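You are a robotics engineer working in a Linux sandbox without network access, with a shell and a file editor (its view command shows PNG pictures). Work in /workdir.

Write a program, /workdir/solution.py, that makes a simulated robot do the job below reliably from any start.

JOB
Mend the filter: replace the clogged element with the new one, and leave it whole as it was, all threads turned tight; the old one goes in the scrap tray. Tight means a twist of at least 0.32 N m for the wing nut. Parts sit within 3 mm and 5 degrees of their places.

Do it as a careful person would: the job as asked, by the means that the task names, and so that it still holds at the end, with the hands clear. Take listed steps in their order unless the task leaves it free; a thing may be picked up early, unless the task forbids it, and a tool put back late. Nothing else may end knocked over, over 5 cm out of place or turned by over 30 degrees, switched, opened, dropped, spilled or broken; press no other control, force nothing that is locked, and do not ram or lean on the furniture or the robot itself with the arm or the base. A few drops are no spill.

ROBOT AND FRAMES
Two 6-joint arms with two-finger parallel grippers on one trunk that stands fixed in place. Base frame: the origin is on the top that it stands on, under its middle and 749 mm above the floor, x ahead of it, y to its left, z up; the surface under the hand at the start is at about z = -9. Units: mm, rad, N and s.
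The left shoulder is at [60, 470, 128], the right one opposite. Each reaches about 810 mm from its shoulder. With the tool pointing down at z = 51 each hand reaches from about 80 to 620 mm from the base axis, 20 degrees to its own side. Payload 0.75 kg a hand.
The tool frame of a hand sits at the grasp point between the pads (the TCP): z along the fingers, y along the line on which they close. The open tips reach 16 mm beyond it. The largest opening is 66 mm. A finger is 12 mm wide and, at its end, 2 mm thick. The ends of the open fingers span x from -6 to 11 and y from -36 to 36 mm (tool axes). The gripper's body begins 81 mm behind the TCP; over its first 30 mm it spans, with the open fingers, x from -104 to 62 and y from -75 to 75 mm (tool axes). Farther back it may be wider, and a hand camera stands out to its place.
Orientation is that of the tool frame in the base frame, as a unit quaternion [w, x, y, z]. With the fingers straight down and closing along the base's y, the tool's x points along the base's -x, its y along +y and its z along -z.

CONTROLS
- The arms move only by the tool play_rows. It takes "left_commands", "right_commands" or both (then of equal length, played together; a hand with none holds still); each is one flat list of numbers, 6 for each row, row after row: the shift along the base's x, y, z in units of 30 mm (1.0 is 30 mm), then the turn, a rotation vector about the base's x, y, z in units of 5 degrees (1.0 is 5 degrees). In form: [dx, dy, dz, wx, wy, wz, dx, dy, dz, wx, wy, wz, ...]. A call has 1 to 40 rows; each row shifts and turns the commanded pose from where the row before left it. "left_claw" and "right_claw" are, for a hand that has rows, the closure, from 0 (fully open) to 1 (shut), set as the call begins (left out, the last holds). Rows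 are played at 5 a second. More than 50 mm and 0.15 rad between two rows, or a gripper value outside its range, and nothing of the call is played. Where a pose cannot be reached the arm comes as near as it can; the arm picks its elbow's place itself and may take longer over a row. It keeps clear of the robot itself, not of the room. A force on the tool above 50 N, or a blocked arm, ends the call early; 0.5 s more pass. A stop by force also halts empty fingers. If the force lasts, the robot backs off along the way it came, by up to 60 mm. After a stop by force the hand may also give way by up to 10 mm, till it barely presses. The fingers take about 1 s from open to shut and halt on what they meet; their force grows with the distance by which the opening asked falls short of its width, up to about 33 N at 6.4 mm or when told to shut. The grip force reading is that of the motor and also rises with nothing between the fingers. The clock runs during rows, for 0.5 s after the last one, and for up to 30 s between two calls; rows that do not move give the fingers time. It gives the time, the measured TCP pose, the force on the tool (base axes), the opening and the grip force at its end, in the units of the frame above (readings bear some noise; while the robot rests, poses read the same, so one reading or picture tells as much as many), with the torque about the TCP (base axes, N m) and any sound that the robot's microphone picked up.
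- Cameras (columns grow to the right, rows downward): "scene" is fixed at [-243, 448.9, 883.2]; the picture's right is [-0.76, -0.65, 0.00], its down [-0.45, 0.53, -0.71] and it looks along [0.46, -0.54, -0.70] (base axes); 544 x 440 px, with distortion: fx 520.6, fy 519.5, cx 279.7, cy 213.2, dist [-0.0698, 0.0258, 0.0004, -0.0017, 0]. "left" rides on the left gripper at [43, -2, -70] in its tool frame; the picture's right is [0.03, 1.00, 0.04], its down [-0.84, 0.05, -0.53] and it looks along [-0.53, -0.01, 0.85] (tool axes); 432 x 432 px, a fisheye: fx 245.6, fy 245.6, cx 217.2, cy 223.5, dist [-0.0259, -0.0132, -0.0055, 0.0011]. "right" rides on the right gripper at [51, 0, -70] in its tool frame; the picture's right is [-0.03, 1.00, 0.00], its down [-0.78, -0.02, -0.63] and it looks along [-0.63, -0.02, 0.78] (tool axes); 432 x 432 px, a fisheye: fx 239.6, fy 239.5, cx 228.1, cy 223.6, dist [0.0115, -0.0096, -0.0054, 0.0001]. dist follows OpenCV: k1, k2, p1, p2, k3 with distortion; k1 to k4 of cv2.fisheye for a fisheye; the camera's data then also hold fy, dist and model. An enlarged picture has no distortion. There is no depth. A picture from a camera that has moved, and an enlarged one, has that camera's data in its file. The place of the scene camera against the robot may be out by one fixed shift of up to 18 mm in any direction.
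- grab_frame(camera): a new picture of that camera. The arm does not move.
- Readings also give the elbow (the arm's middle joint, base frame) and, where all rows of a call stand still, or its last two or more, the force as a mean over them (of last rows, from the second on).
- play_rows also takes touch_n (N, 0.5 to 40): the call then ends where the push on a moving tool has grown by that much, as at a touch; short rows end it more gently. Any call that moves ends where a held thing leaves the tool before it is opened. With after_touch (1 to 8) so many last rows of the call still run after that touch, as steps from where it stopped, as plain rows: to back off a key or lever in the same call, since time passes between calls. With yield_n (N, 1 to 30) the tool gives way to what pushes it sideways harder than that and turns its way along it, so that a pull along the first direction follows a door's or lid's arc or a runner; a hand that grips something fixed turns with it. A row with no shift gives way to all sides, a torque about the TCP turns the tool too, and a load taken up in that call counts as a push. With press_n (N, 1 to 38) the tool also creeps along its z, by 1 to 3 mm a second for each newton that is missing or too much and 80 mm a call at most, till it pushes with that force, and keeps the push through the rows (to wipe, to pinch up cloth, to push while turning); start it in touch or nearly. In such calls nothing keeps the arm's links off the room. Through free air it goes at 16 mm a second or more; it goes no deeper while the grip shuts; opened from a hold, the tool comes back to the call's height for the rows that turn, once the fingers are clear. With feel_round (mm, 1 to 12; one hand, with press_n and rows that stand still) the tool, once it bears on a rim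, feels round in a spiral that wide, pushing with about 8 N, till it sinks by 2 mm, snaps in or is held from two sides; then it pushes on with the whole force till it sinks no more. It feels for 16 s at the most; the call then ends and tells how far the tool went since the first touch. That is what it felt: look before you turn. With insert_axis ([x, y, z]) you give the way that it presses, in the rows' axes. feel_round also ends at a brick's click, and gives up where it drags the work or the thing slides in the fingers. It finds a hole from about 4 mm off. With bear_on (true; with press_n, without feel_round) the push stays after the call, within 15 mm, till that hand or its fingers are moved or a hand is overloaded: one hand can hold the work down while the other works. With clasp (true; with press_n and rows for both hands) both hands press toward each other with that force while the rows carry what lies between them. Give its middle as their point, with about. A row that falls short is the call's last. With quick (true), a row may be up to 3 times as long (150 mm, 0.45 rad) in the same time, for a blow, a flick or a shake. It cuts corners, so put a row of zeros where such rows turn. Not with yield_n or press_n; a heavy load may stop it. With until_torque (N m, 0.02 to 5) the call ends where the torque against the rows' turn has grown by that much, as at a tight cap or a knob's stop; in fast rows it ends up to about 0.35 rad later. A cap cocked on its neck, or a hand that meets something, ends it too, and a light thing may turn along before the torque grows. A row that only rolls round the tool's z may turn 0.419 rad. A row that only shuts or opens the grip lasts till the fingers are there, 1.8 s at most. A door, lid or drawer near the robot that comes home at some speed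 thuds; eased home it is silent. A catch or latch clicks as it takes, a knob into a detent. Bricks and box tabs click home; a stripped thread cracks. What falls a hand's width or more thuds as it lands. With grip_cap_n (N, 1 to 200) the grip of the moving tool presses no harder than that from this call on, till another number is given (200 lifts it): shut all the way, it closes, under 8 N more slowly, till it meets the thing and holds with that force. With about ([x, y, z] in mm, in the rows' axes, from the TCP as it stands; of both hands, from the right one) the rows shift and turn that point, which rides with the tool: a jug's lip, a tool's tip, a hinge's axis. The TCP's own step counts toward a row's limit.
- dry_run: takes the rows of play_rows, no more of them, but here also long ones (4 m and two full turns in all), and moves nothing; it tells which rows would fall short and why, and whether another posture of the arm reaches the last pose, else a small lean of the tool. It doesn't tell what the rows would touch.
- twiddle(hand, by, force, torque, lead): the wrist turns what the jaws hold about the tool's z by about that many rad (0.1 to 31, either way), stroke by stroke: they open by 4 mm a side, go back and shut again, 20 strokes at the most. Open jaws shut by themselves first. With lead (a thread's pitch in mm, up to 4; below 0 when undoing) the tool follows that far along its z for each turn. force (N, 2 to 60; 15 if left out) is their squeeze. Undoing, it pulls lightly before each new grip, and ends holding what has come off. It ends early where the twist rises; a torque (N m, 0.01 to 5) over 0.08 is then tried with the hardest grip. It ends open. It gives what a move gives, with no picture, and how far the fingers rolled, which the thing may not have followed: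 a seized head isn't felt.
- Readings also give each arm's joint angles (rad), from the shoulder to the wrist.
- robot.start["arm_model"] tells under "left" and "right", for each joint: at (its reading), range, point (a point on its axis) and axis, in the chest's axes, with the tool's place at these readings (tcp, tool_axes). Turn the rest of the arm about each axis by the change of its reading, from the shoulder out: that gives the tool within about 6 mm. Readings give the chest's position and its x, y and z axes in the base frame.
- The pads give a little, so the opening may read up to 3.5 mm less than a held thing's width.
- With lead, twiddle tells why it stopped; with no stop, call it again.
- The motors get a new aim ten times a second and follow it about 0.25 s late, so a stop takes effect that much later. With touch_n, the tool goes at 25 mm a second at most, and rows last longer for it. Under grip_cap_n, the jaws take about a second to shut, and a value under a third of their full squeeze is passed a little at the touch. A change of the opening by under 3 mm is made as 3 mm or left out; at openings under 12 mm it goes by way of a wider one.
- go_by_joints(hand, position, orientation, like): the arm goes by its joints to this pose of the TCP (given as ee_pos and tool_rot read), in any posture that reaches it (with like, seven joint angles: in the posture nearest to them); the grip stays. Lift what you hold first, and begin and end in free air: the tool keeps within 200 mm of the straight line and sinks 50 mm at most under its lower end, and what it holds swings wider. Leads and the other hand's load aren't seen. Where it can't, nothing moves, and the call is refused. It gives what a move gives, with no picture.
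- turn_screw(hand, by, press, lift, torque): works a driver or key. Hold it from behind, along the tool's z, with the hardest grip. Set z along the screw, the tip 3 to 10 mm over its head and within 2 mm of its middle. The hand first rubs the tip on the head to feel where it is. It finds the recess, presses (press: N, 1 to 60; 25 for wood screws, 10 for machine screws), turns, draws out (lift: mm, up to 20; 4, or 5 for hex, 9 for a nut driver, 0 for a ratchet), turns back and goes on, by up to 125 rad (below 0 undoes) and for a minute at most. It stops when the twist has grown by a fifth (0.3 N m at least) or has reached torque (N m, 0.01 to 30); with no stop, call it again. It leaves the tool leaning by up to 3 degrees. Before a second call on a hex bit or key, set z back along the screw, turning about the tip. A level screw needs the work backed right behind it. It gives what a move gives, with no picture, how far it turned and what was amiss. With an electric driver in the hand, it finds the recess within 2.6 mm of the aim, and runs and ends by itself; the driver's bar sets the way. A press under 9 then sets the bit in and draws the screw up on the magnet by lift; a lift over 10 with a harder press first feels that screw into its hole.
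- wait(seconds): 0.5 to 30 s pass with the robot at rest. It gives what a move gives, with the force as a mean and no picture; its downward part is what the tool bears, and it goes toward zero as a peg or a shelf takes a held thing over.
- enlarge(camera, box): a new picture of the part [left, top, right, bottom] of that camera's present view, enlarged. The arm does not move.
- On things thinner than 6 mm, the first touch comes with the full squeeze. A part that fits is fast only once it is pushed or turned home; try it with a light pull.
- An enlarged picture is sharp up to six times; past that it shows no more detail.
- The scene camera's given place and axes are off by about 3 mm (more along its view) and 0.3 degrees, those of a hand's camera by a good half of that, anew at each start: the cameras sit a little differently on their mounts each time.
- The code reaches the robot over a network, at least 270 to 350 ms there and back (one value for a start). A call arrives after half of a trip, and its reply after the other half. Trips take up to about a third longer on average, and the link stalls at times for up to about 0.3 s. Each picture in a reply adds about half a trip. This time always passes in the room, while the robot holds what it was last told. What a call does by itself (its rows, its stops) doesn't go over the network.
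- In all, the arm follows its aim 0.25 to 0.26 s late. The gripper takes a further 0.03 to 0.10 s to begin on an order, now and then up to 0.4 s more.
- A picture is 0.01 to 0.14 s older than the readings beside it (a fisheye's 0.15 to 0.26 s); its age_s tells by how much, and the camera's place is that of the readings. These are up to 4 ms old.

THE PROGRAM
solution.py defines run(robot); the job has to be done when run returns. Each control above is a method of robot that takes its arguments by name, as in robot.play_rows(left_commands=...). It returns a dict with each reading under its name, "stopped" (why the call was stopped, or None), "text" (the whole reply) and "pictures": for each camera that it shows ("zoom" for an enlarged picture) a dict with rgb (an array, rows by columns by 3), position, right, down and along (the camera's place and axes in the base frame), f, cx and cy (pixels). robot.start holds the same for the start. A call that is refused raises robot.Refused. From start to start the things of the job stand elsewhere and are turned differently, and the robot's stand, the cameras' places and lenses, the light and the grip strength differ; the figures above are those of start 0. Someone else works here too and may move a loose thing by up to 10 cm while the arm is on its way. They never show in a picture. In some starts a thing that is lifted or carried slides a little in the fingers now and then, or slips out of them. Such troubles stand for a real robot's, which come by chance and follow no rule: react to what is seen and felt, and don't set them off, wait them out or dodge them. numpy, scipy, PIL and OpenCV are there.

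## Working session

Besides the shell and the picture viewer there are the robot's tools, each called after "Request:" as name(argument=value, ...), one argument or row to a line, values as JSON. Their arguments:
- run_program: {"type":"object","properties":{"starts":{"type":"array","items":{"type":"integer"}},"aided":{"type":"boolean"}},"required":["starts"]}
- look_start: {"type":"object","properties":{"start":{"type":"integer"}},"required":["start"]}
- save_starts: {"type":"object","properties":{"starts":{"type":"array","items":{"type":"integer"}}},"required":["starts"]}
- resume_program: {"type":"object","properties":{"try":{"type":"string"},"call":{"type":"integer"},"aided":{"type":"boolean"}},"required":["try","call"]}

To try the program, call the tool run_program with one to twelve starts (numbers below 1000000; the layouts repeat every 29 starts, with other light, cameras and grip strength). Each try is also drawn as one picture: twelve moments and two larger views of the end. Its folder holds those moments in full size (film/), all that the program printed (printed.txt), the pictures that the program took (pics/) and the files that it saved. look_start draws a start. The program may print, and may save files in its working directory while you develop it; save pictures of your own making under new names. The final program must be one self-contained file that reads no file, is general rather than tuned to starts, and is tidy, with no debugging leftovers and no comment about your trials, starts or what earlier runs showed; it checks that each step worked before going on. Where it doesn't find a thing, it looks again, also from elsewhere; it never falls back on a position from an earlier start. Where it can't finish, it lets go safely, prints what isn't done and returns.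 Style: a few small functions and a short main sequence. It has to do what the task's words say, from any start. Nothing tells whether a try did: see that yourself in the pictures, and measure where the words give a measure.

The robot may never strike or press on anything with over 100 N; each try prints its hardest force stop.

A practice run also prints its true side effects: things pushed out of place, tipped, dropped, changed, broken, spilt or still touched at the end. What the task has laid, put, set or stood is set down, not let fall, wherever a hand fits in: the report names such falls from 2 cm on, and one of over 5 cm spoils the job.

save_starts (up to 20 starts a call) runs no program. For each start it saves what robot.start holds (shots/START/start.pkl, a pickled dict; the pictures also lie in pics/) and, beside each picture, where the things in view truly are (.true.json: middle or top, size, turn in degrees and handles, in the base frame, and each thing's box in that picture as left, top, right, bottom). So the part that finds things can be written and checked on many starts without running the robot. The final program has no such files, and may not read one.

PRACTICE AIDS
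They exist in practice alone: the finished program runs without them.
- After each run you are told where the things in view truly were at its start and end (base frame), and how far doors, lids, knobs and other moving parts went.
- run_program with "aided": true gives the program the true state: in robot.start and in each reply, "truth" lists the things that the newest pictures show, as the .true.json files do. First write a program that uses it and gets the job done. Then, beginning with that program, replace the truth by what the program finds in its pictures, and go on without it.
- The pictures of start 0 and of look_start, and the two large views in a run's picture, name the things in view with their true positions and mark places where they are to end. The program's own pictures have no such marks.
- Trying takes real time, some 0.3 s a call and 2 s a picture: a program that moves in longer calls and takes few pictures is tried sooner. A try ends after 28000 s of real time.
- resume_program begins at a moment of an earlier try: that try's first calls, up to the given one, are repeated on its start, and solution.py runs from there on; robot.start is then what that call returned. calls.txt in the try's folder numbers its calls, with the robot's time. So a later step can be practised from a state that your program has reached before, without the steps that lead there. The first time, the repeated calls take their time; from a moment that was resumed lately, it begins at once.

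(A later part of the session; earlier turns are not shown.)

```bash
cd /workdir && ls src dev tools && wc -l src/*.py && ls runs | tail -30
```

```text
dev:
dbg.py
e1.py
e2.py
e3.py
e4.py
e5.py
e6.py
e7.py
e8.py
e9.py
lib0.py
probe.py
resume.py

src:
a_geom.py
b_view.py
c_shapes.py
d_arm.py
e_cal.py
f_bench.py
g_hand.py
h_nut.py
i_main.py

tools:
bias.py
cal1.py
common.py
cov2.py
ctl1.py
ctl2.py
ed.py
fing1.py
fing2.py
fitkin.py
fr.py
fr2.py
geo0.py
geo1.py
geo2.py
green.py
kin2.py
mont.py
mv.py
new2.py
nut0.py
nut1.py
nut2.py
old2.py
order.py
out1.py
prof.py
rematch.py
room.py
seen.py
sfm.py
slides.py
sum.py
t_spot.py
vp.py
   86 src/a_geom.py
  110 src/b_view.py
  143 src/c_shapes.py
  204 src/d_arm.py
  116 src/e_cal.py
  161 src/f_bench.py
  165 src/g_hand.py
   88 src/h_nut.py
  126 src/i_main.py
 1199 total
019_start10
019_start11
019_start16
019_start2
019_start4
019_start5
019_start6
019_start7
019_start8
019_start9
021_start12
021_start13
021_start14
021_start15
021_start17
021_start18
021_start19
021_start2
021_start20
021_start21
021_start22
021_start23
022_start2
023_start2
024_start22
025_start22
026_start22
027_start18
027_start5
027_start9
```

```bash
cd /workdir && cat src/a_*.py src/b_*.py src/c_*.py
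```

```text
"""Replaces the clogged element of the diesel filter. Lengths are in mm, angles in rad."""
import contextlib
import itertools
from functools import partial

import cv2
import numpy as np
from scipy import ndimage
from scipy.optimize import least_squares
from scipy.spatial import ConvexHull
from scipy.spatial.transform import Rotation

X, Y, Z = np.eye(3)


class Trouble(Exception):
    """A step did not work."""


# ---------------------------------------------------------------- poses

def rot(vector):
    return Rotation.from_rotvec(vector).as_matrix()


def rotvec(matrix):
    return Rotation.from_matrix(matrix).as_rotvec()


def pose(place=(0, 0, 0), axes=np.eye(3)):
    result = np.eye(4)
    result[:3, :3], result[:3, 3] = axes, place
    return result


def axes_pose(place, axes):
    """The pose with the given, slightly rounded, x, y and z axes."""
    return pose(place, Rotation.from_matrix(np.transpose(axes)).as_matrix())


def turn(vector):
    return pose(axes=rot(vector))


def step_pose(step):
    return pose(step[:3], rot(step[3:6]))


def step_of(change):
    return np.r_[change[:3, 3], rotvec(change[:3, :3])]


def raised(frame, height):
    return pose(Z * height) @ frame


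def heading(vector):
    return np.arctan2(vector[1], vector[0])


def level(frame):
    return pose(frame[:3, 3], rot(Z * heading(frame[:, 0])))


def apply(frame, points):
    return np.asarray(points) @ frame[:3, :3].T + frame[:3, 3]


def norm(vectors):
    return np.linalg.norm(vectors, axis=-1)


def across(points, point):
    """Level distances."""
    return norm((points - point)[..., :2])


def unit(vectors):
    return vectors / np.maximum(norm(vectors), 1e-9)[..., None]


def wrap(angle, period=2 * np.pi):
    return (angle + period / 2) % period - period / 2


inv = np.linalg.inv


# ---------------------------------------------------------------- pictures

class View:
    """A picture with its lens and the pose of its camera."""

    def __init__(self, picture, gains=1.0):
        self.lens = picture
        self.image = cv2.GaussianBlur(np.asarray(picture["rgb"], np.float32), (0, 0), 0.7) * np.float32(gains)
        self.camera = axes_pose(picture["position"], [picture[k] for k in ("right", "down", "along")])

    def project(self, points):
        lens, local = self.lens, apply(inv(self.camera), points)
        flat = local[..., :2] / np.maximum(local[..., 2:], 1e-3)
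        radius = np.maximum(norm(flat), 1e-9)[..., None]
        if lens.get("model") == "fisheye":
            angle = np.arctan(radius)
            flat = flat / radius * angle * np.polyval([*lens["dist"][::-1], 1], np.minimum(angle, 1.1) ** 2)
        elif "dist" in lens:
            flat = flat * np.polyval([lens["dist"][1], lens["dist"][0], 1], np.minimum(radius, 1) ** 2)
        return flat * [lens["f"], lens.get("fy", lens["f"])] + [lens["cx"], lens["cy"]]

    def sample(self, pixels):
        """The colours at these pixels; NaN outside the picture."""
        at = [pixels[..., 1], pixels[..., 0]]
        return np.stack([ndimage.map_coordinates(self.image[..., c], at, order=1, cval=np.nan) for c in range(3)], -1)

    def tinge(self, points, tint):
        """How strongly the picture has this tint at these points, whatever its brightness; 0 outside it."""
        colours = self.sample(self.project(points))
        return np.nan_to_num(colours @ tint / (colours.mean(-1) + 20))


def edge_offsets(view, pixels, normals, tints, reach):
    """For each pixel: how far along its normal the likeliest edge lies, and how clear that is (0 to 1)."""
    steps = np.arange(-2 * reach - 2, 2 * reach + 2.1, 0.5)
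    line = pixels[:, None] + steps[:, None] * normals[:, None]
    beside = (normals[:, ::-1] * [1, -1])[:, None]
    colours = np.mean([view.sample(line + k * beside) for k in (-1.5, 0, 1.5)], 0)
    fall = np.nan_to_num(colours[:, :-4] - colours[:, 4:])
    signal = np.where(tints.any(1)[:, None], np.einsum("nkc,nc->nk", fall, tints), norm(fall) / 2)
    before, middle, after = signal[:, :-2], signal[:, 1:-1], signal[:, 2:]
    peaks = (middle > before) & (middle >= after) & (middle > 2)
    places = steps[3:-3] + 0.25 * (after - before) / np.maximum(2 * middle - before - after, 1e-6) * peaks
    best = np.argmax(peaks * np.sqrt(np.abs(middle)) * np.exp(-0.5 * (places / reach) ** 2), 1)
    best = np.arange(len(best)), best
    return places[best], peaks[best] * np.clip((middle[best] - 2) / 5, 0, 1)


def fit(view, outline, guess, slack, reach=4.0):
    """Slides an outline from its guessed pose onto the edges of the picture.

    slack: how far the guess may be off along and about its own axes; reach: how far to seek edges.
    Returns the pose and the share of the outline that shows there.
    """
    frame, stiffness = guess, np.diag(1 / np.square(slack))
    for stage in range(9):
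        points, tangents, tints = outline(apply(inv(frame), view.camera[:3, 3]))
        pixels = view.project(apply(frame, points))
        normals = unit(view.project(apply(frame, points + 0.1 * tangents)) - pixels)[:, ::-1] * [-1, 1]
        slopes = np.transpose([((view.project(apply(frame @ step_pose(step), points)) - pixels) * normals).sum(1)
                               for step in np.eye(6) * 1e-4]) / 1e-4
        width = max(1.5, reach * np.median(norm(slopes[:, :3])) * 0.65 ** stage)
        offsets, clear = edge_offsets(view, pixels, normals, tints, width)
        step = np.zeros(6)
        for _ in range(5):
            weights = clear / (1 + ((offsets - slopes @ step) / (0.7 * width)) ** 2) ** 2 / (0.5 * width) ** 2
            pull = slopes.T @ (weights * offsets) - stiffness @ step_of(inv(guess) @ frame)
            step = np.linalg.solve(slopes.T * weights @ slopes + stiffness, pull)
        frame = frame @ step_pose(step)
    view.dbg = pixels, normals, offsets, clear, slopes @ step  # DEBUG
    return frame, np.mean(clear * (np.abs(offsets - slopes @ step) < 1.2))


def scores(view, outline, frames, gap=3.0):
    """How well (-1 to 1) the colours on both sides of the outline suit each of these neighbouring poses."""
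    edge = outline(apply(inv(frames[len(frames) // 2]), view.camera[:3, 3]))
    points, tangents, tints = edge[:, ::1 + edge.shape[1] // 90]
    outward = gap * np.cross(tangents, Z)
    inner, outer = (view.sample(view.project(side @ frames[:, :3, :3].transpose(0, 2, 1) + frames[:, None, :3, 3]))
                    for side in (points - outward, points + outward))
    contrast = np.nan_to_num(((inner - outer) * tints).sum(-1))
    return np.mean(contrast / (np.abs(contrast) + 8), 1)


def likeliest(view, outline, frames, count, apart, gap=3.0):
    """So many of the poses that score best, no two of them close together."""
    marks = scores(view, outline, frames, gap)
    for _ in range(min(count, len(frames))):
        best = frames[marks.argmax()]
        marks[norm((frames - best)[:, :3, 3]) < apart] = -1
        yield best


def clearest(fits):
    return max(fits, key=lambda result: result[1])


def grid(reach, spacing):
    """Level offsets within a circle."""
    line = np.arange(-(reach // spacing), reach // spacing + 1) * spacing
    offsets = np.array(list(itertools.product(line, line, [0.0])))
    return offsets[norm(offsets) <= reach]


def shifted(frame, offsets):
    frames = np.tile(frame, (len(offsets), 1, 1))
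    frames[:, :3, 3] += offsets
    return frames


# ---------------------------------------------------------------- outlines
# An outline maps the place of the eye to edge points, their tangents (the thing lies on their left)
# and tints: the mix of red, green and blue in which the thing exceeds what lies beside it.

ANY, BRIGHT, DARK = (0, 0, 0), (0.2, 0.2, 0.2), (-0.3, -0.3, -0.3)
NOT_GREEN, BLUE, BRASS, AMBER = (0.5, -1, 0.5), (-0.3, -0.7, 1), (0.7, 0.1, -0.6), (0.9, -0.3, -0.5)


def edges(starts, ends, tint):
    return np.array([(starts + ends) / 2, unit(ends - starts), np.broadcast_to(tint, starts.shape)])


def path(corners, tint, spacing=3.0):
    sides = [np.linspace(a, b, 2 + int(norm(np.subtract(b, a)) / spacing)) for a, b in zip(corners, corners[1:])]
    return np.hstack([edges(side[:-1], side[1:], tint) for side in sides])


def circle(radius, height, tint, count=72, centre=(0, 0)):
    angles = np.linspace(0, 2 * np.pi, count + 1)
    points = np.c_[radius * np.cos(angles), radius * np.sin(angles), 0 * angles] + [*centre, height]
    return edges(points[:-1], points[1:], tint)


def hull(frame, radius, *heights, count=12):
    """Points round an upright cylinder."""
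    return apply(frame, np.vstack([circle(radius, height, ANY, count)[0] for height in heights]))


def facing(rim, eye):
    """Which of the walls under a level rim the eye sees."""
    return ((eye - rim[0]) * np.cross(rim[1], Z)).sum(1) > 0


def silhouette(rim, depth, eye):
    """The outline of an upright prism: its top rim, or its foot where the wall shows."""
    rim[0, facing(rim, eye), 2] -= depth
    return rim


def unhidden(outline, eye, radius, top):
    """The part of an outline that a cylinder round the z axis does not hide."""
    points, sight = outline[0], eye - outline[0]
    nearest = -(points * sight)[:, :2].sum(1) / np.maximum(norm(sight[:, :2]) ** 2, 1e-9)
    nearest = np.clip(nearest, 0, np.maximum((top - points[:, 2]) / sight[:, 2], 0))
    return outline[:, norm((points + sight * nearest[:, None])[:, :2]) > radius]


def base_outline(eye, hidden=(31, 134)):
    """The plate, its bolts and the seat, at nominal size; the origin is on the table under the stud."""
    plate = path([(75, 55, 5), (-75, 55, 5), (-75, -55, 5), (75, -55, 5), (75, 55, 5)], NOT_GREEN)
    hexagon = [(6.24 * np.cos(a), 6.24 * np.sin(a), 12.1) for a in np.arange(7) * np.pi / 3]
    tops = [path(np.add(hexagon, (x, y, 0)), BRIGHT, 4) for x in (-63.1, 63.1) for y in (-43.1, 43.1)]
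    return unhidden(np.hstack([silhouette(plate, 3.4, eye), circle(34.3, 35.7, BRIGHT, 36), *tops]), eye, *hidden)


def filter_outline(eye):
    return np.hstack([base_outline(eye), silhouette(circle(29, 128.9, BLUE, 120), 8.9, eye)])


def scaled(outline, scale):
    return lambda eye: outline(eye / scale) * np.array([scale, 1, 1])[:, None, None]


def fingers_outline(width):
    finger = np.add([(12.2, 10.46, -4.1), (8.3, 1.5, 15.75), (8.3, -0.05, 15.75), (-1.5, -0.16, 15.5),
                     (-17.85, 4.42, -29.1)], Y * width / 2)
    both = np.hstack([path(finger, DARK, 1), path(finger[::-1] * [1, -1, 1], DARK, 1)])
    return lambda eye: both


def cover_rim(eye):
    return silhouette(circle(29, 8.9, BLUE, 120), 8.9, eye)


def cover_outline(eye):
    """The hole's mouth, high on the dome, tells an upright cover from an overturned one."""
    return np.hstack([cover_rim(eye), circle(5.1, 13, DARK, 120)])


WING = np.array([(7.7, 14.4), (12.15, 23.45), (13.95, 24.2), (19.5, 24.45), (21.2, 21.7), (21.8, 15.4), (10, 3)])


def wing_outline(eye, way):
    side, half_turn = np.insert(WING[:-1], 1, -1.85, 1), np.array([way, way, 1])
    seen = np.flatnonzero(((eye * half_turn - side[1:]) * np.cross(np.diff(side, axis=0), Y)).sum(1) > 0)
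    side = side[seen.min(initial=2):seen.max(initial=2) + 2]
    return path(np.vstack([side, side[::-1] * [1, -1, 1]]) * half_turn, BRASS, 1.5)


def nut_outline(eye):
    foot = near_half(circle(9.4, 0, BRASS, 36), eye)
    return np.hstack([circle(7.1, 13.4, BRASS, 36), circle(4.35, 13.4, np.negative(BRASS), 24),
                      foot[:, np.abs(foot[0, :, 1]) > 3], wing_outline(eye, 1), wing_outline(eye, -1)])


def flanks(eye, low, high, tint, radius):
    """The two upright edges of a cylinder."""
    bearing, half = np.arctan2(eye[1], eye[0]), np.arccos(min(radius / max(norm(eye[:2]), 1), 0.99))
    left, right = (rot(Z * (bearing + angle)) @ X * radius for angle in (-half, half))
    return np.hstack([path([left + Z * high, left + Z * low], tint), path([right + Z * low, right + Z * high], tint)])


def near_half(rim, eye):
    return rim[:, facing(rim, eye)]


def ring_outline(eye):
    return np.hstack([silhouette(circle(29, 25.3, AMBER, 120), 25.3, eye), flanks(eye, 2, 23, AMBER, 29),
                      near_half(circle(25.3, 25.3, np.negative(AMBER)), eye)])


def element_outline(eye, rim, pleats):
    top = circle(29, 56.7, rim, 90)
    top[2, facing(top, eye)] = BRIGHT
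    return np.hstack([top, circle(26.25, 57.8, pleats, 48), circle(11, 57.8, np.negative(pleats), 30),
                      circle(5.15, 54.7, DARK, 16), near_half(circle(29, 1.3, ANY, 90), eye),
                      flanks(eye, 8, 46, ANY, 28.5)])


def old_outline(eye):
    return element_outline(eye, ANY, DARK)


def new_outline(eye):
    return element_outline(eye, BRIGHT, BRASS)


def solid_outline(eye, pieces, tint):
    """The outline of convex pieces, each given by its corners."""
    def shadow(points):
        return (points - eye) / (points - eye)[:, 2:]

    hulls = [ConvexHull(shadow(piece)[:, :2]) for piece in pieces]
    edge = np.hstack([path(piece[[*h.vertices, h.vertices[0]]], tint, 2) for piece, h in zip(pieces, hulls)])
    return edge[:, np.all([(shadow(edge[0]) @ h.equations.T).max(1) > -1e-6 for h in hulls], 0)]


def nut_pieces():
    """The hub and the wings, which here lie along y."""
    wings = [np.array([(x, way * y, z) for y, z in WING for x in (-1.85, 1.85)]) for way in (-1, 1)]
    return [np.vstack([hull(pose(), 9.5, 0, 2, count=24), hull(pose(), 7.3, 13.4, count=24)]), *wings]
```

```bash
cd /workdir && cat src/d_*.py src/e_*.py
```

```text
# ---------------------------------------------------------------- arms

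DOWN = np.diag([-1.0, 1.0, -1.0])
TIP = 16.0
LINK_WEIGHTS = 7.8, 7.4, 6.9
SAG = np.array([0, 3.6, 0, 2.2, 0, 0, 0]) / 1000
FRICTION = np.array([5.2, 9, 0, 6.5, 0.7, 1, 4.5]) / 1000
HAND_BOXES = np.array([[(-104, -75, -230), (70, 75, -81)], [(-25, -55, -81), (20, 55, TIP)],
                       [(30, -25, -100), (70, 25, -55)]])
MAST = np.vstack([hull(pose(), 52, 15, 45), hull(pose(), 27, *range(70, 700, 30))])


def clearance(tool, points):
    """How far the hand keeps off these points; below 0 if they lie inside it."""
    local = apply(inv(tool), points)[:, None]
    outside = np.maximum(HAND_BOXES[:, 0] - local, local - HAND_BOXES[:, 1])
    return np.min(norm(np.maximum(outside, 0)) + np.minimum(outside.max(-1), 0))


class Arm:
    """One arm, driven in true poses: it corrects for its joints' offsets, sag and friction."""

    def __init__(self, robot, side):
        self.robot, self.side = robot, side
        self.model = {key: np.array(value) for key, value in robot.start["arm_model"][side].items()}
        self.chest = pose(robot.start["chest position"])
        self.shoulder = apply(self.chest, self.model["point"][1])
        self.home = self.shoulder * [1, 0.75, 0] + [190, 0, 330]
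        self.sense = np.sign(self.model["axis"][6] @ self.model["tool_axes"][2])
        self.errors = np.zeros(14)
        self.part = None
        self.bias = np.zeros(7)
        self.note(robot.start)
        self.aim = self.joints
        self.hold_still()
        first = View(robot.start["pictures"][side])
        self.mount = inv(self.tool) @ first.camera
        fingers = np.vstack([grid(5, 0.5) + (12, y, -25) for y in (-50, 50)])
        grey = np.nanmedian(first.sample(first.project(apply(self.tool, fingers))), 0) + 5
        self.gains = np.clip(grey.mean() / grey, 0.8, 1.25)

    def chain(self, joints):
        """The tool's pose, and a point on each joint's axis and that axis."""
        frames = [self.chest]
        for point, axes in zip(self.model["point"], rot(self.model["axis"] * (joints - self.model["at"])[:, None])):
            frames.append(frames[-1] @ pose(point - axes @ point, axes))
        points = np.array([apply(f, p) for f, p in zip(frames, self.model["point"])])
        axes = np.array([f[:3, :3] @ a for f, a in zip(frames, self.model["axis"])])
        return frames[-1] @ axes_pose(self.model["tcp"], self.model["tool_axes"]), points, axes

    def load(self, joints):
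        """The torque of the arm's own weight on each joint."""
        tool, points, axes = self.chain(joints)
        middles = points[[1, 3]].mean(0), points[[3, 5]].mean(0), apply(tool, (-10, 0, -130))
        return sum((np.cross(middle - points, -Z * weight) * axes).sum(1) * (np.arange(7) <= last) / 1000
                   for middle, weight, last in zip(middles, LINK_WEIGHTS, (1, 3, 6)))

    def bend(self, joints):
        """By how much the joints truly stand off these readings."""
        return self.errors[:7] + self.errors[7:] * self.load(joints)

    def true_pose(self, joints):
        return self.chain(joints + self.bend(joints))[0]

    @property
    def tool(self):
        return self.true_pose(self.joints)

    def solve(self, target, joints):
        """The joint angles near the given ones that put the chain's tool at the target."""
        for _ in range(30):
            tool, points, axes = self.chain(joints)
            miss = np.r_[target[:3, 3] - tool[:3, 3], 200 * rotvec(target[:3, :3] @ tool[:3, :3].T)]
            if norm(miss) < 0.01:
                return joints
            step = np.linalg.lstsq(np.c_[np.cross(axes, tool[:3, 3] - points), 200 * axes].T, miss, rcond=1e-6)[0]
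            joints = joints + step * min(1, 0.3 / np.abs(step).max())
        raise Trouble(f"the {self.side} arm does not reach {target[:3, 3].round()}")

    def note(self, reply):
        w, x, y, z = reply[self.side + "_tool_rot"]
        read = pose(reply[self.side + "_ee_pos"], Rotation.from_quat([x, y, z, w]).as_matrix())
        self.joints = self.solve(read, np.array(reply[self.side + "_joint angles"]))
        self.width = reply[self.side + "_width"]
        self.push = reply[self.side + "_contact_force"][2]
        self.twist = reply[self.side + "_ft_torque"][2]
        self.reply = reply

    def hold_still(self):
        """Commands the present pose outright, so that the rows that follow start from a known command."""
        aim = self.joints - SAG * self.load(self.joints)
        tool = self.chain(aim)[0]
        orientation = np.roll(Rotation.from_matrix(tool[:3, :3]).as_quat(), 1)
        with contextlib.suppress(self.robot.Refused):
            self.note(self.robot.go_by_joints(hand=self.side, position=tool[:3, 3].tolist(),
                                              orientation=orientation.tolist(), like=aim.tolist()))
            self.aim = aim
        self.aim is aim or print('REFUSED')  # DEBUG

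    def play(self, aims, **options):
        """Sends the motors through these joint angles, one to a row."""
        poses, rows = [self.chain(aim)[0] for aim in [self.aim, *aims]], []
        for a, b in zip(poses, poses[1:]):
            row = np.r_[(b - a)[:3, 3] / 30, np.degrees(rotvec(b[:3, :3] @ a[:3, :3].T)) / 5]
            count = 1 + int(max(norm(row[:3]), norm(row[3:])) / 1.65)
            rows += [row / count] * count
        for first in range(0, len(rows), 40):
            commands = {self.side + "_commands": np.ravel(rows[first:first + 40]).tolist()}
            self.note(self.robot.play_rows(**commands, **options))
            if reason := self.reply["stopped"]:
                self.aim = self.joints
                self.hold_still()
                raise Trouble(reason)
        self.aim = aims[-1]

    def roll_to(self, target):
        """How far the wrist has to turn for this pose."""
        return self.sense * (wrap(self.solve(target, self.joints)[6] - self.errors[6]) - self.joints[6])

    def course(self, target, pace):
        """The joint readings along the straight way to a pose, and the share of the way at each."""
        start, roll = self.tool, self.roll_to(target)
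        shift, swing = (target - start)[:3, 3], rotvec(target[:3, :3] @ rot(-Z * roll) @ start[:3, :3].T)
        count = 1 + int(1.5 * max(norm(shift), 200 * norm(swing + roll * target[:3, 2])) / pace)
        parts, course = np.polyval([-2, 3, 0, 0], np.linspace(0, 1, count + 1)), [self.joints]
        for part in parts[1:]:
            axes = rot(part * swing) @ start[:3, :3] @ rot(Z * part * roll)
            true = self.solve(pose(start[:3, 3] + part * shift, axes), course[-1])
            course.append(true - self.bend(true - self.bend(true)))
        return np.clip(course, *self.model["range"].T), parts

    def move(self, target, pace=26.0, free=True):
        """Moves the tool to a pose, leading each joint by its friction; learns from moves in free air."""
        course, parts = self.course(target, pace)
        rates = np.diff(course, axis=0) / np.diff(parts)[:, None]
        leads = np.sign(rates) * (np.abs(rates) > 0.0012) * FRICTION
        aims = [joints + self.bias + lead - SAG * self.load(joints) for joints, lead in zip(course[1:], leads)]
        self.play(aims + aims[-1:] * 2)
        if free:
            self.bias = np.clip(self.bias + 0.4 * (course[-1] - self.joints), -0.012, 0.012)

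    def settle(self, target, within=0.5, height=1.0, pace=26.0):
        """Moves to a pose in free air and corrects till the tool is about that close to it."""
        for leeway in np.linspace(1, 2, 12):
            miss = norm((target - self.tool)[:3, 3] / [within, within, height])
            swing = norm(rotvec(target[:3, :3] @ self.tool[:3, :3].T))
            if max(miss, 50 * swing / within) < leeway:
                return
            self.move(target, pace)

    def lower(self, target, beyond=0.0):
        """Goes down to a pose or beyond it in short steps, till something bears the tool; returns the way left."""
        pushes, lead, left = [3.0], 0.0, (self.tool - target)[2, 3]
        while left > 1 - beyond and lead < 8:
            before, wanted = left, max(left - np.clip(left / 3, 2.5, 6), -beyond)
            self.move(raised(target, wanted - lead), 5, free=False)
            left = (self.tool - target)[2, 3]
            LOW.append('%.1f/%.0f/%.0f' % (left, self.push, lead))  # DEBUG
            if left < before - 1:
                pushes.append(self.push)
            elif self.push > np.percentile(pushes, 30) + 7:
                break
            lead = max(0, lead + 0.4 * (left - wanted))
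        print('    lower', *LOW[-7:]); LOW.clear()  # DEBUG
        return left

    def rise(self, height, pace=8.0):
        """Moves straight up; returns how far the tool followed."""
        before = self.tool
        self.move(raised(before, height), pace, free=False)
        return (self.tool - before)[2, 3]

    def roll(self, angle, pace=0.14):
        """Turns the wrist alone, clockwise from above; a push or pull on the tool stays."""
        aims = np.linspace(self.aim, self.aim + self.sense * angle * np.eye(7)[6], 2 + int(abs(angle) / pace))
        self.play([*aims[1:], aims[-1]])

    def claw(self, closure):
        self.play([self.aim] * 3, **{self.side + "_claw": closure})

    def hand(self, place, yaw=0.0, lean=0.0):
        """The pose with the fingers down, turned by yaw from the arm's heading and leaning outward."""
        return pose(place, rot(Z * (heading(place - self.shoulder) + yaw)) @ rot(-Y * lean) @ DOWN)

    def reaches(self, tool):
        wrist = apply(tool, (0, 0, -200)) - self.shoulder
        return norm(wrist) < 588 and norm(wrist[:2]) > 170

    def look(self, points=None):
        """A picture of the hand's camera, enlarged onto these points if any are given."""
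        if points is None:
            view = View(self.robot.grab_frame(camera=self.side)["pictures"][self.side], self.gains)
        else:
            whole = View(self.robot.start["pictures"][self.side])
            whole.camera = self.tool @ self.mount
            pixels, size = whole.project(points), len(whole.image)
            half = np.clip(np.ptp(pixels, axis=0).max() / 2, 36, 150)
            middle = np.clip((pixels.min(0) + pixels.max(0)) / 2, half, size - half)
            box = np.r_[middle - half, middle + half].astype(int).tolist()
            view = View(self.robot.enlarge(camera=self.side, box=box)["pictures"]["zoom"], self.gains)
        view.camera = self.tool @ self.mount
        return view


# ---------------------------------------------------------------- finding the filter, calibrating on it


def rest(arm, yaw=0.0):
    """Takes the hand up and out of the way, where it looks over the table."""
    arm.move(arm.hand(arm.home, yaw))


def measure_mount(arm):
    """Corrects the camera's place on the hand by where it shows the fingers."""
    for yaw in (0, 0.6, -0.6):
        rest(arm, yaw)
        view = arm.look(hull(arm.tool, 40, -10, TIP))
        seen, share = fit(view, fingers_outline(arm.width), arm.tool, [2.5] * 3 + [0.003] * 3)
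        share > 0.8 or print('mount', share, step_of(inv(arm.tool) @ seen))  # DEBUG
        if share > 0.6:
            arm.mount = inv(seen) @ view.camera
            return
    raise Trouble(f"the {arm.side} camera does not show the fingers")


def spot_filter(view, guess, reach):
    """The likeliest pose of the whole filter near a guess, as fit returns it."""
    yaws, found = np.array([pose(-120 * Z, rot(Z * yaw)) for yaw in np.arange(-20, 20) * np.pi / 40]), []
    for cover in likeliest(view, cover_rim, shifted(raised(guess, 120), grid(reach, 3.5)), 1 + reach // 80, 40):
        cover = fit(view, cover_rim, cover, [20, 20, 10, 0.01, 0.01, 0.01])[0]
        bases = np.vstack([cover @ turn(lean) @ yaws for lean in grid(0.16, 0.025)])
        base = bases[scores(view, base_outline, bases).argmax()]
        found.append(fit(view, filter_outline, base, [20, 20, 30, 0.05, 0.05, 0.2]))
    return clearest(found)


def calibrate(arms, sightings, base):
    """Fits the arms' errors to their sightings of the filter; returns its pose, its scale and the misfit."""
    def unpack(values):
        for arm, errors in zip(arms, values[5:].reshape(2, 14)):
            arm.errors = errors
        return pose(values[:3]) @ base @ turn(Z * values[3]), 1 + values[4]

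    def misfits(values):
        frame, scale = unpack(values)
        cameras = [step_of(inv(arm.true_pose(joints) @ arm.mount) @ frame @ pose(seen[:3, 3] * scale, seen[:3, :3]))
                   for arm, joints, seen in sightings]
        return np.r_[np.ravel(np.divide(cameras, [0.3] * 3 + [0.0013] * 3)), values / spread]

    joint_spread = [0.02, 0.015, 1, 0.03, 0.06, 0.06, 0.06, 1, 0.002, 1, 0.008, 0.01, 0.01, 0.01]
    spread = np.array([30, 30, 15, 0.2, 0.1] + joint_spread * 2)
    result = least_squares(misfits, np.zeros(33), x_scale=spread, loss="soft_l1", f_scale=2, max_nfev=25)
    return *unpack(result.x), np.percentile(np.abs(result.fun), 85)


def viewpoint(arm, place, yaw=0.0, lean=0.0):
    """A pose of the hand at this place; farther back and leaning if the arm is too short, and clear of the mast."""
    outward = unit((place - arm.shoulder) * [1, 1, 0])
    for ahead in range(0, 100, 5):
        tools = (arm.hand(place + X * ahead - outward * 130 * more, yaw * (1 - 0.7 * more), lean + more)
                 for more in np.linspace(0, 0.9, 31))
        tool = next(filter(arm.reaches, tools), None)
        if tool is not None and clearance(tool, MAST) > 15:
            return tool
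    raise Trouble(f"the {arm.side} arm does not reach {np.round(place)}")


VIEWPOINTS = (((-10, 0, 250), 0, 0), ((-30, 45, 225), -0.7, 0), ((-90, 0, 225), 0, 0.35),
              ((-30, -45, 225), 0.7, 0), ((5, 0, 210), 0.3, 0), ((-5, 0, 205), -0.3, 0))


def sight_filter(arm, base):
    """Looks at the filter from several sides; returns the joints and the camera's pose against it for each."""
    sightings, guess = [], base
    for offset, yaw, lean in VIEWPOINTS:
        place = base[:3, 3] + arm.hand(base[:3, 3])[:3, :3] @ DOWN @ offset
        arm.settle(viewpoint(arm, place, yaw, lean), 3, 6)
        view = arm.look(np.vstack([hull(guess, 95, 0, 0), hull(guess, 40, 130, 130)]))
        seen, share = spot_filter(view, guess, 60)
        share > 0.55 or print('sight', arm.side, share, seen[:3, 3])  # DEBUG
        if share > 0.55:
            sightings.append((arm, arm.joints, inv(seen) @ view.camera))
            guess = pose(seen[:3, 3], base[:3, :3])
    arm.move(raised(arm.tool, 10))
    rest(arm)
    return sightings


def find_filter(robot, arms):
    """Roughly where the filter stands, from the first pictures or else from new ones."""
    def views():
        yield from (View(robot.start["pictures"][name]) for name in ("right", "left", "scene"))
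        for arm, yaw in itertools.product(arms, (0, 0.5, -0.5)):
            rest(arm, yaw)
            yield arm.look()

    for view in views():
        seen, share = spot_filter(view, pose(250 * X), 330)
        if share > 0.65:
            eye = view.camera[:3, 3]
            place = eye + (seen[:3, 3] - eye) * eye[2] / (eye[2] - seen[2, 3])
            return pose(place, rot(Z * np.arctan2(seen[1, 0], seen[0, 0])))
    raise Trouble("the filter was not found")


def survey(robot):
    """Calibrates both arms; returns them, the filter's pose and its size against the nominal one."""
    arms = [Arm(robot, side) for side in ("left", "right")]
    for arm in arms:
        measure_mount(arm)
    base = find_filter(robot, arms)
    for allowed in (2, 3, 5):
        left, right = (sight_filter(arm, base) for arm in arms)
        base, scale, misfit = calibrate(arms, left + right, base)
        print('cal', base[:3, 3], '%.2f %.2f' % (58 * scale, misfit), len(left), len(right))  # DEBUG
        if misfit < allowed and min(len(left), len(right)) >= 3:
            return arms, base, scale
    raise Trouble("the filter could not be measured")
```

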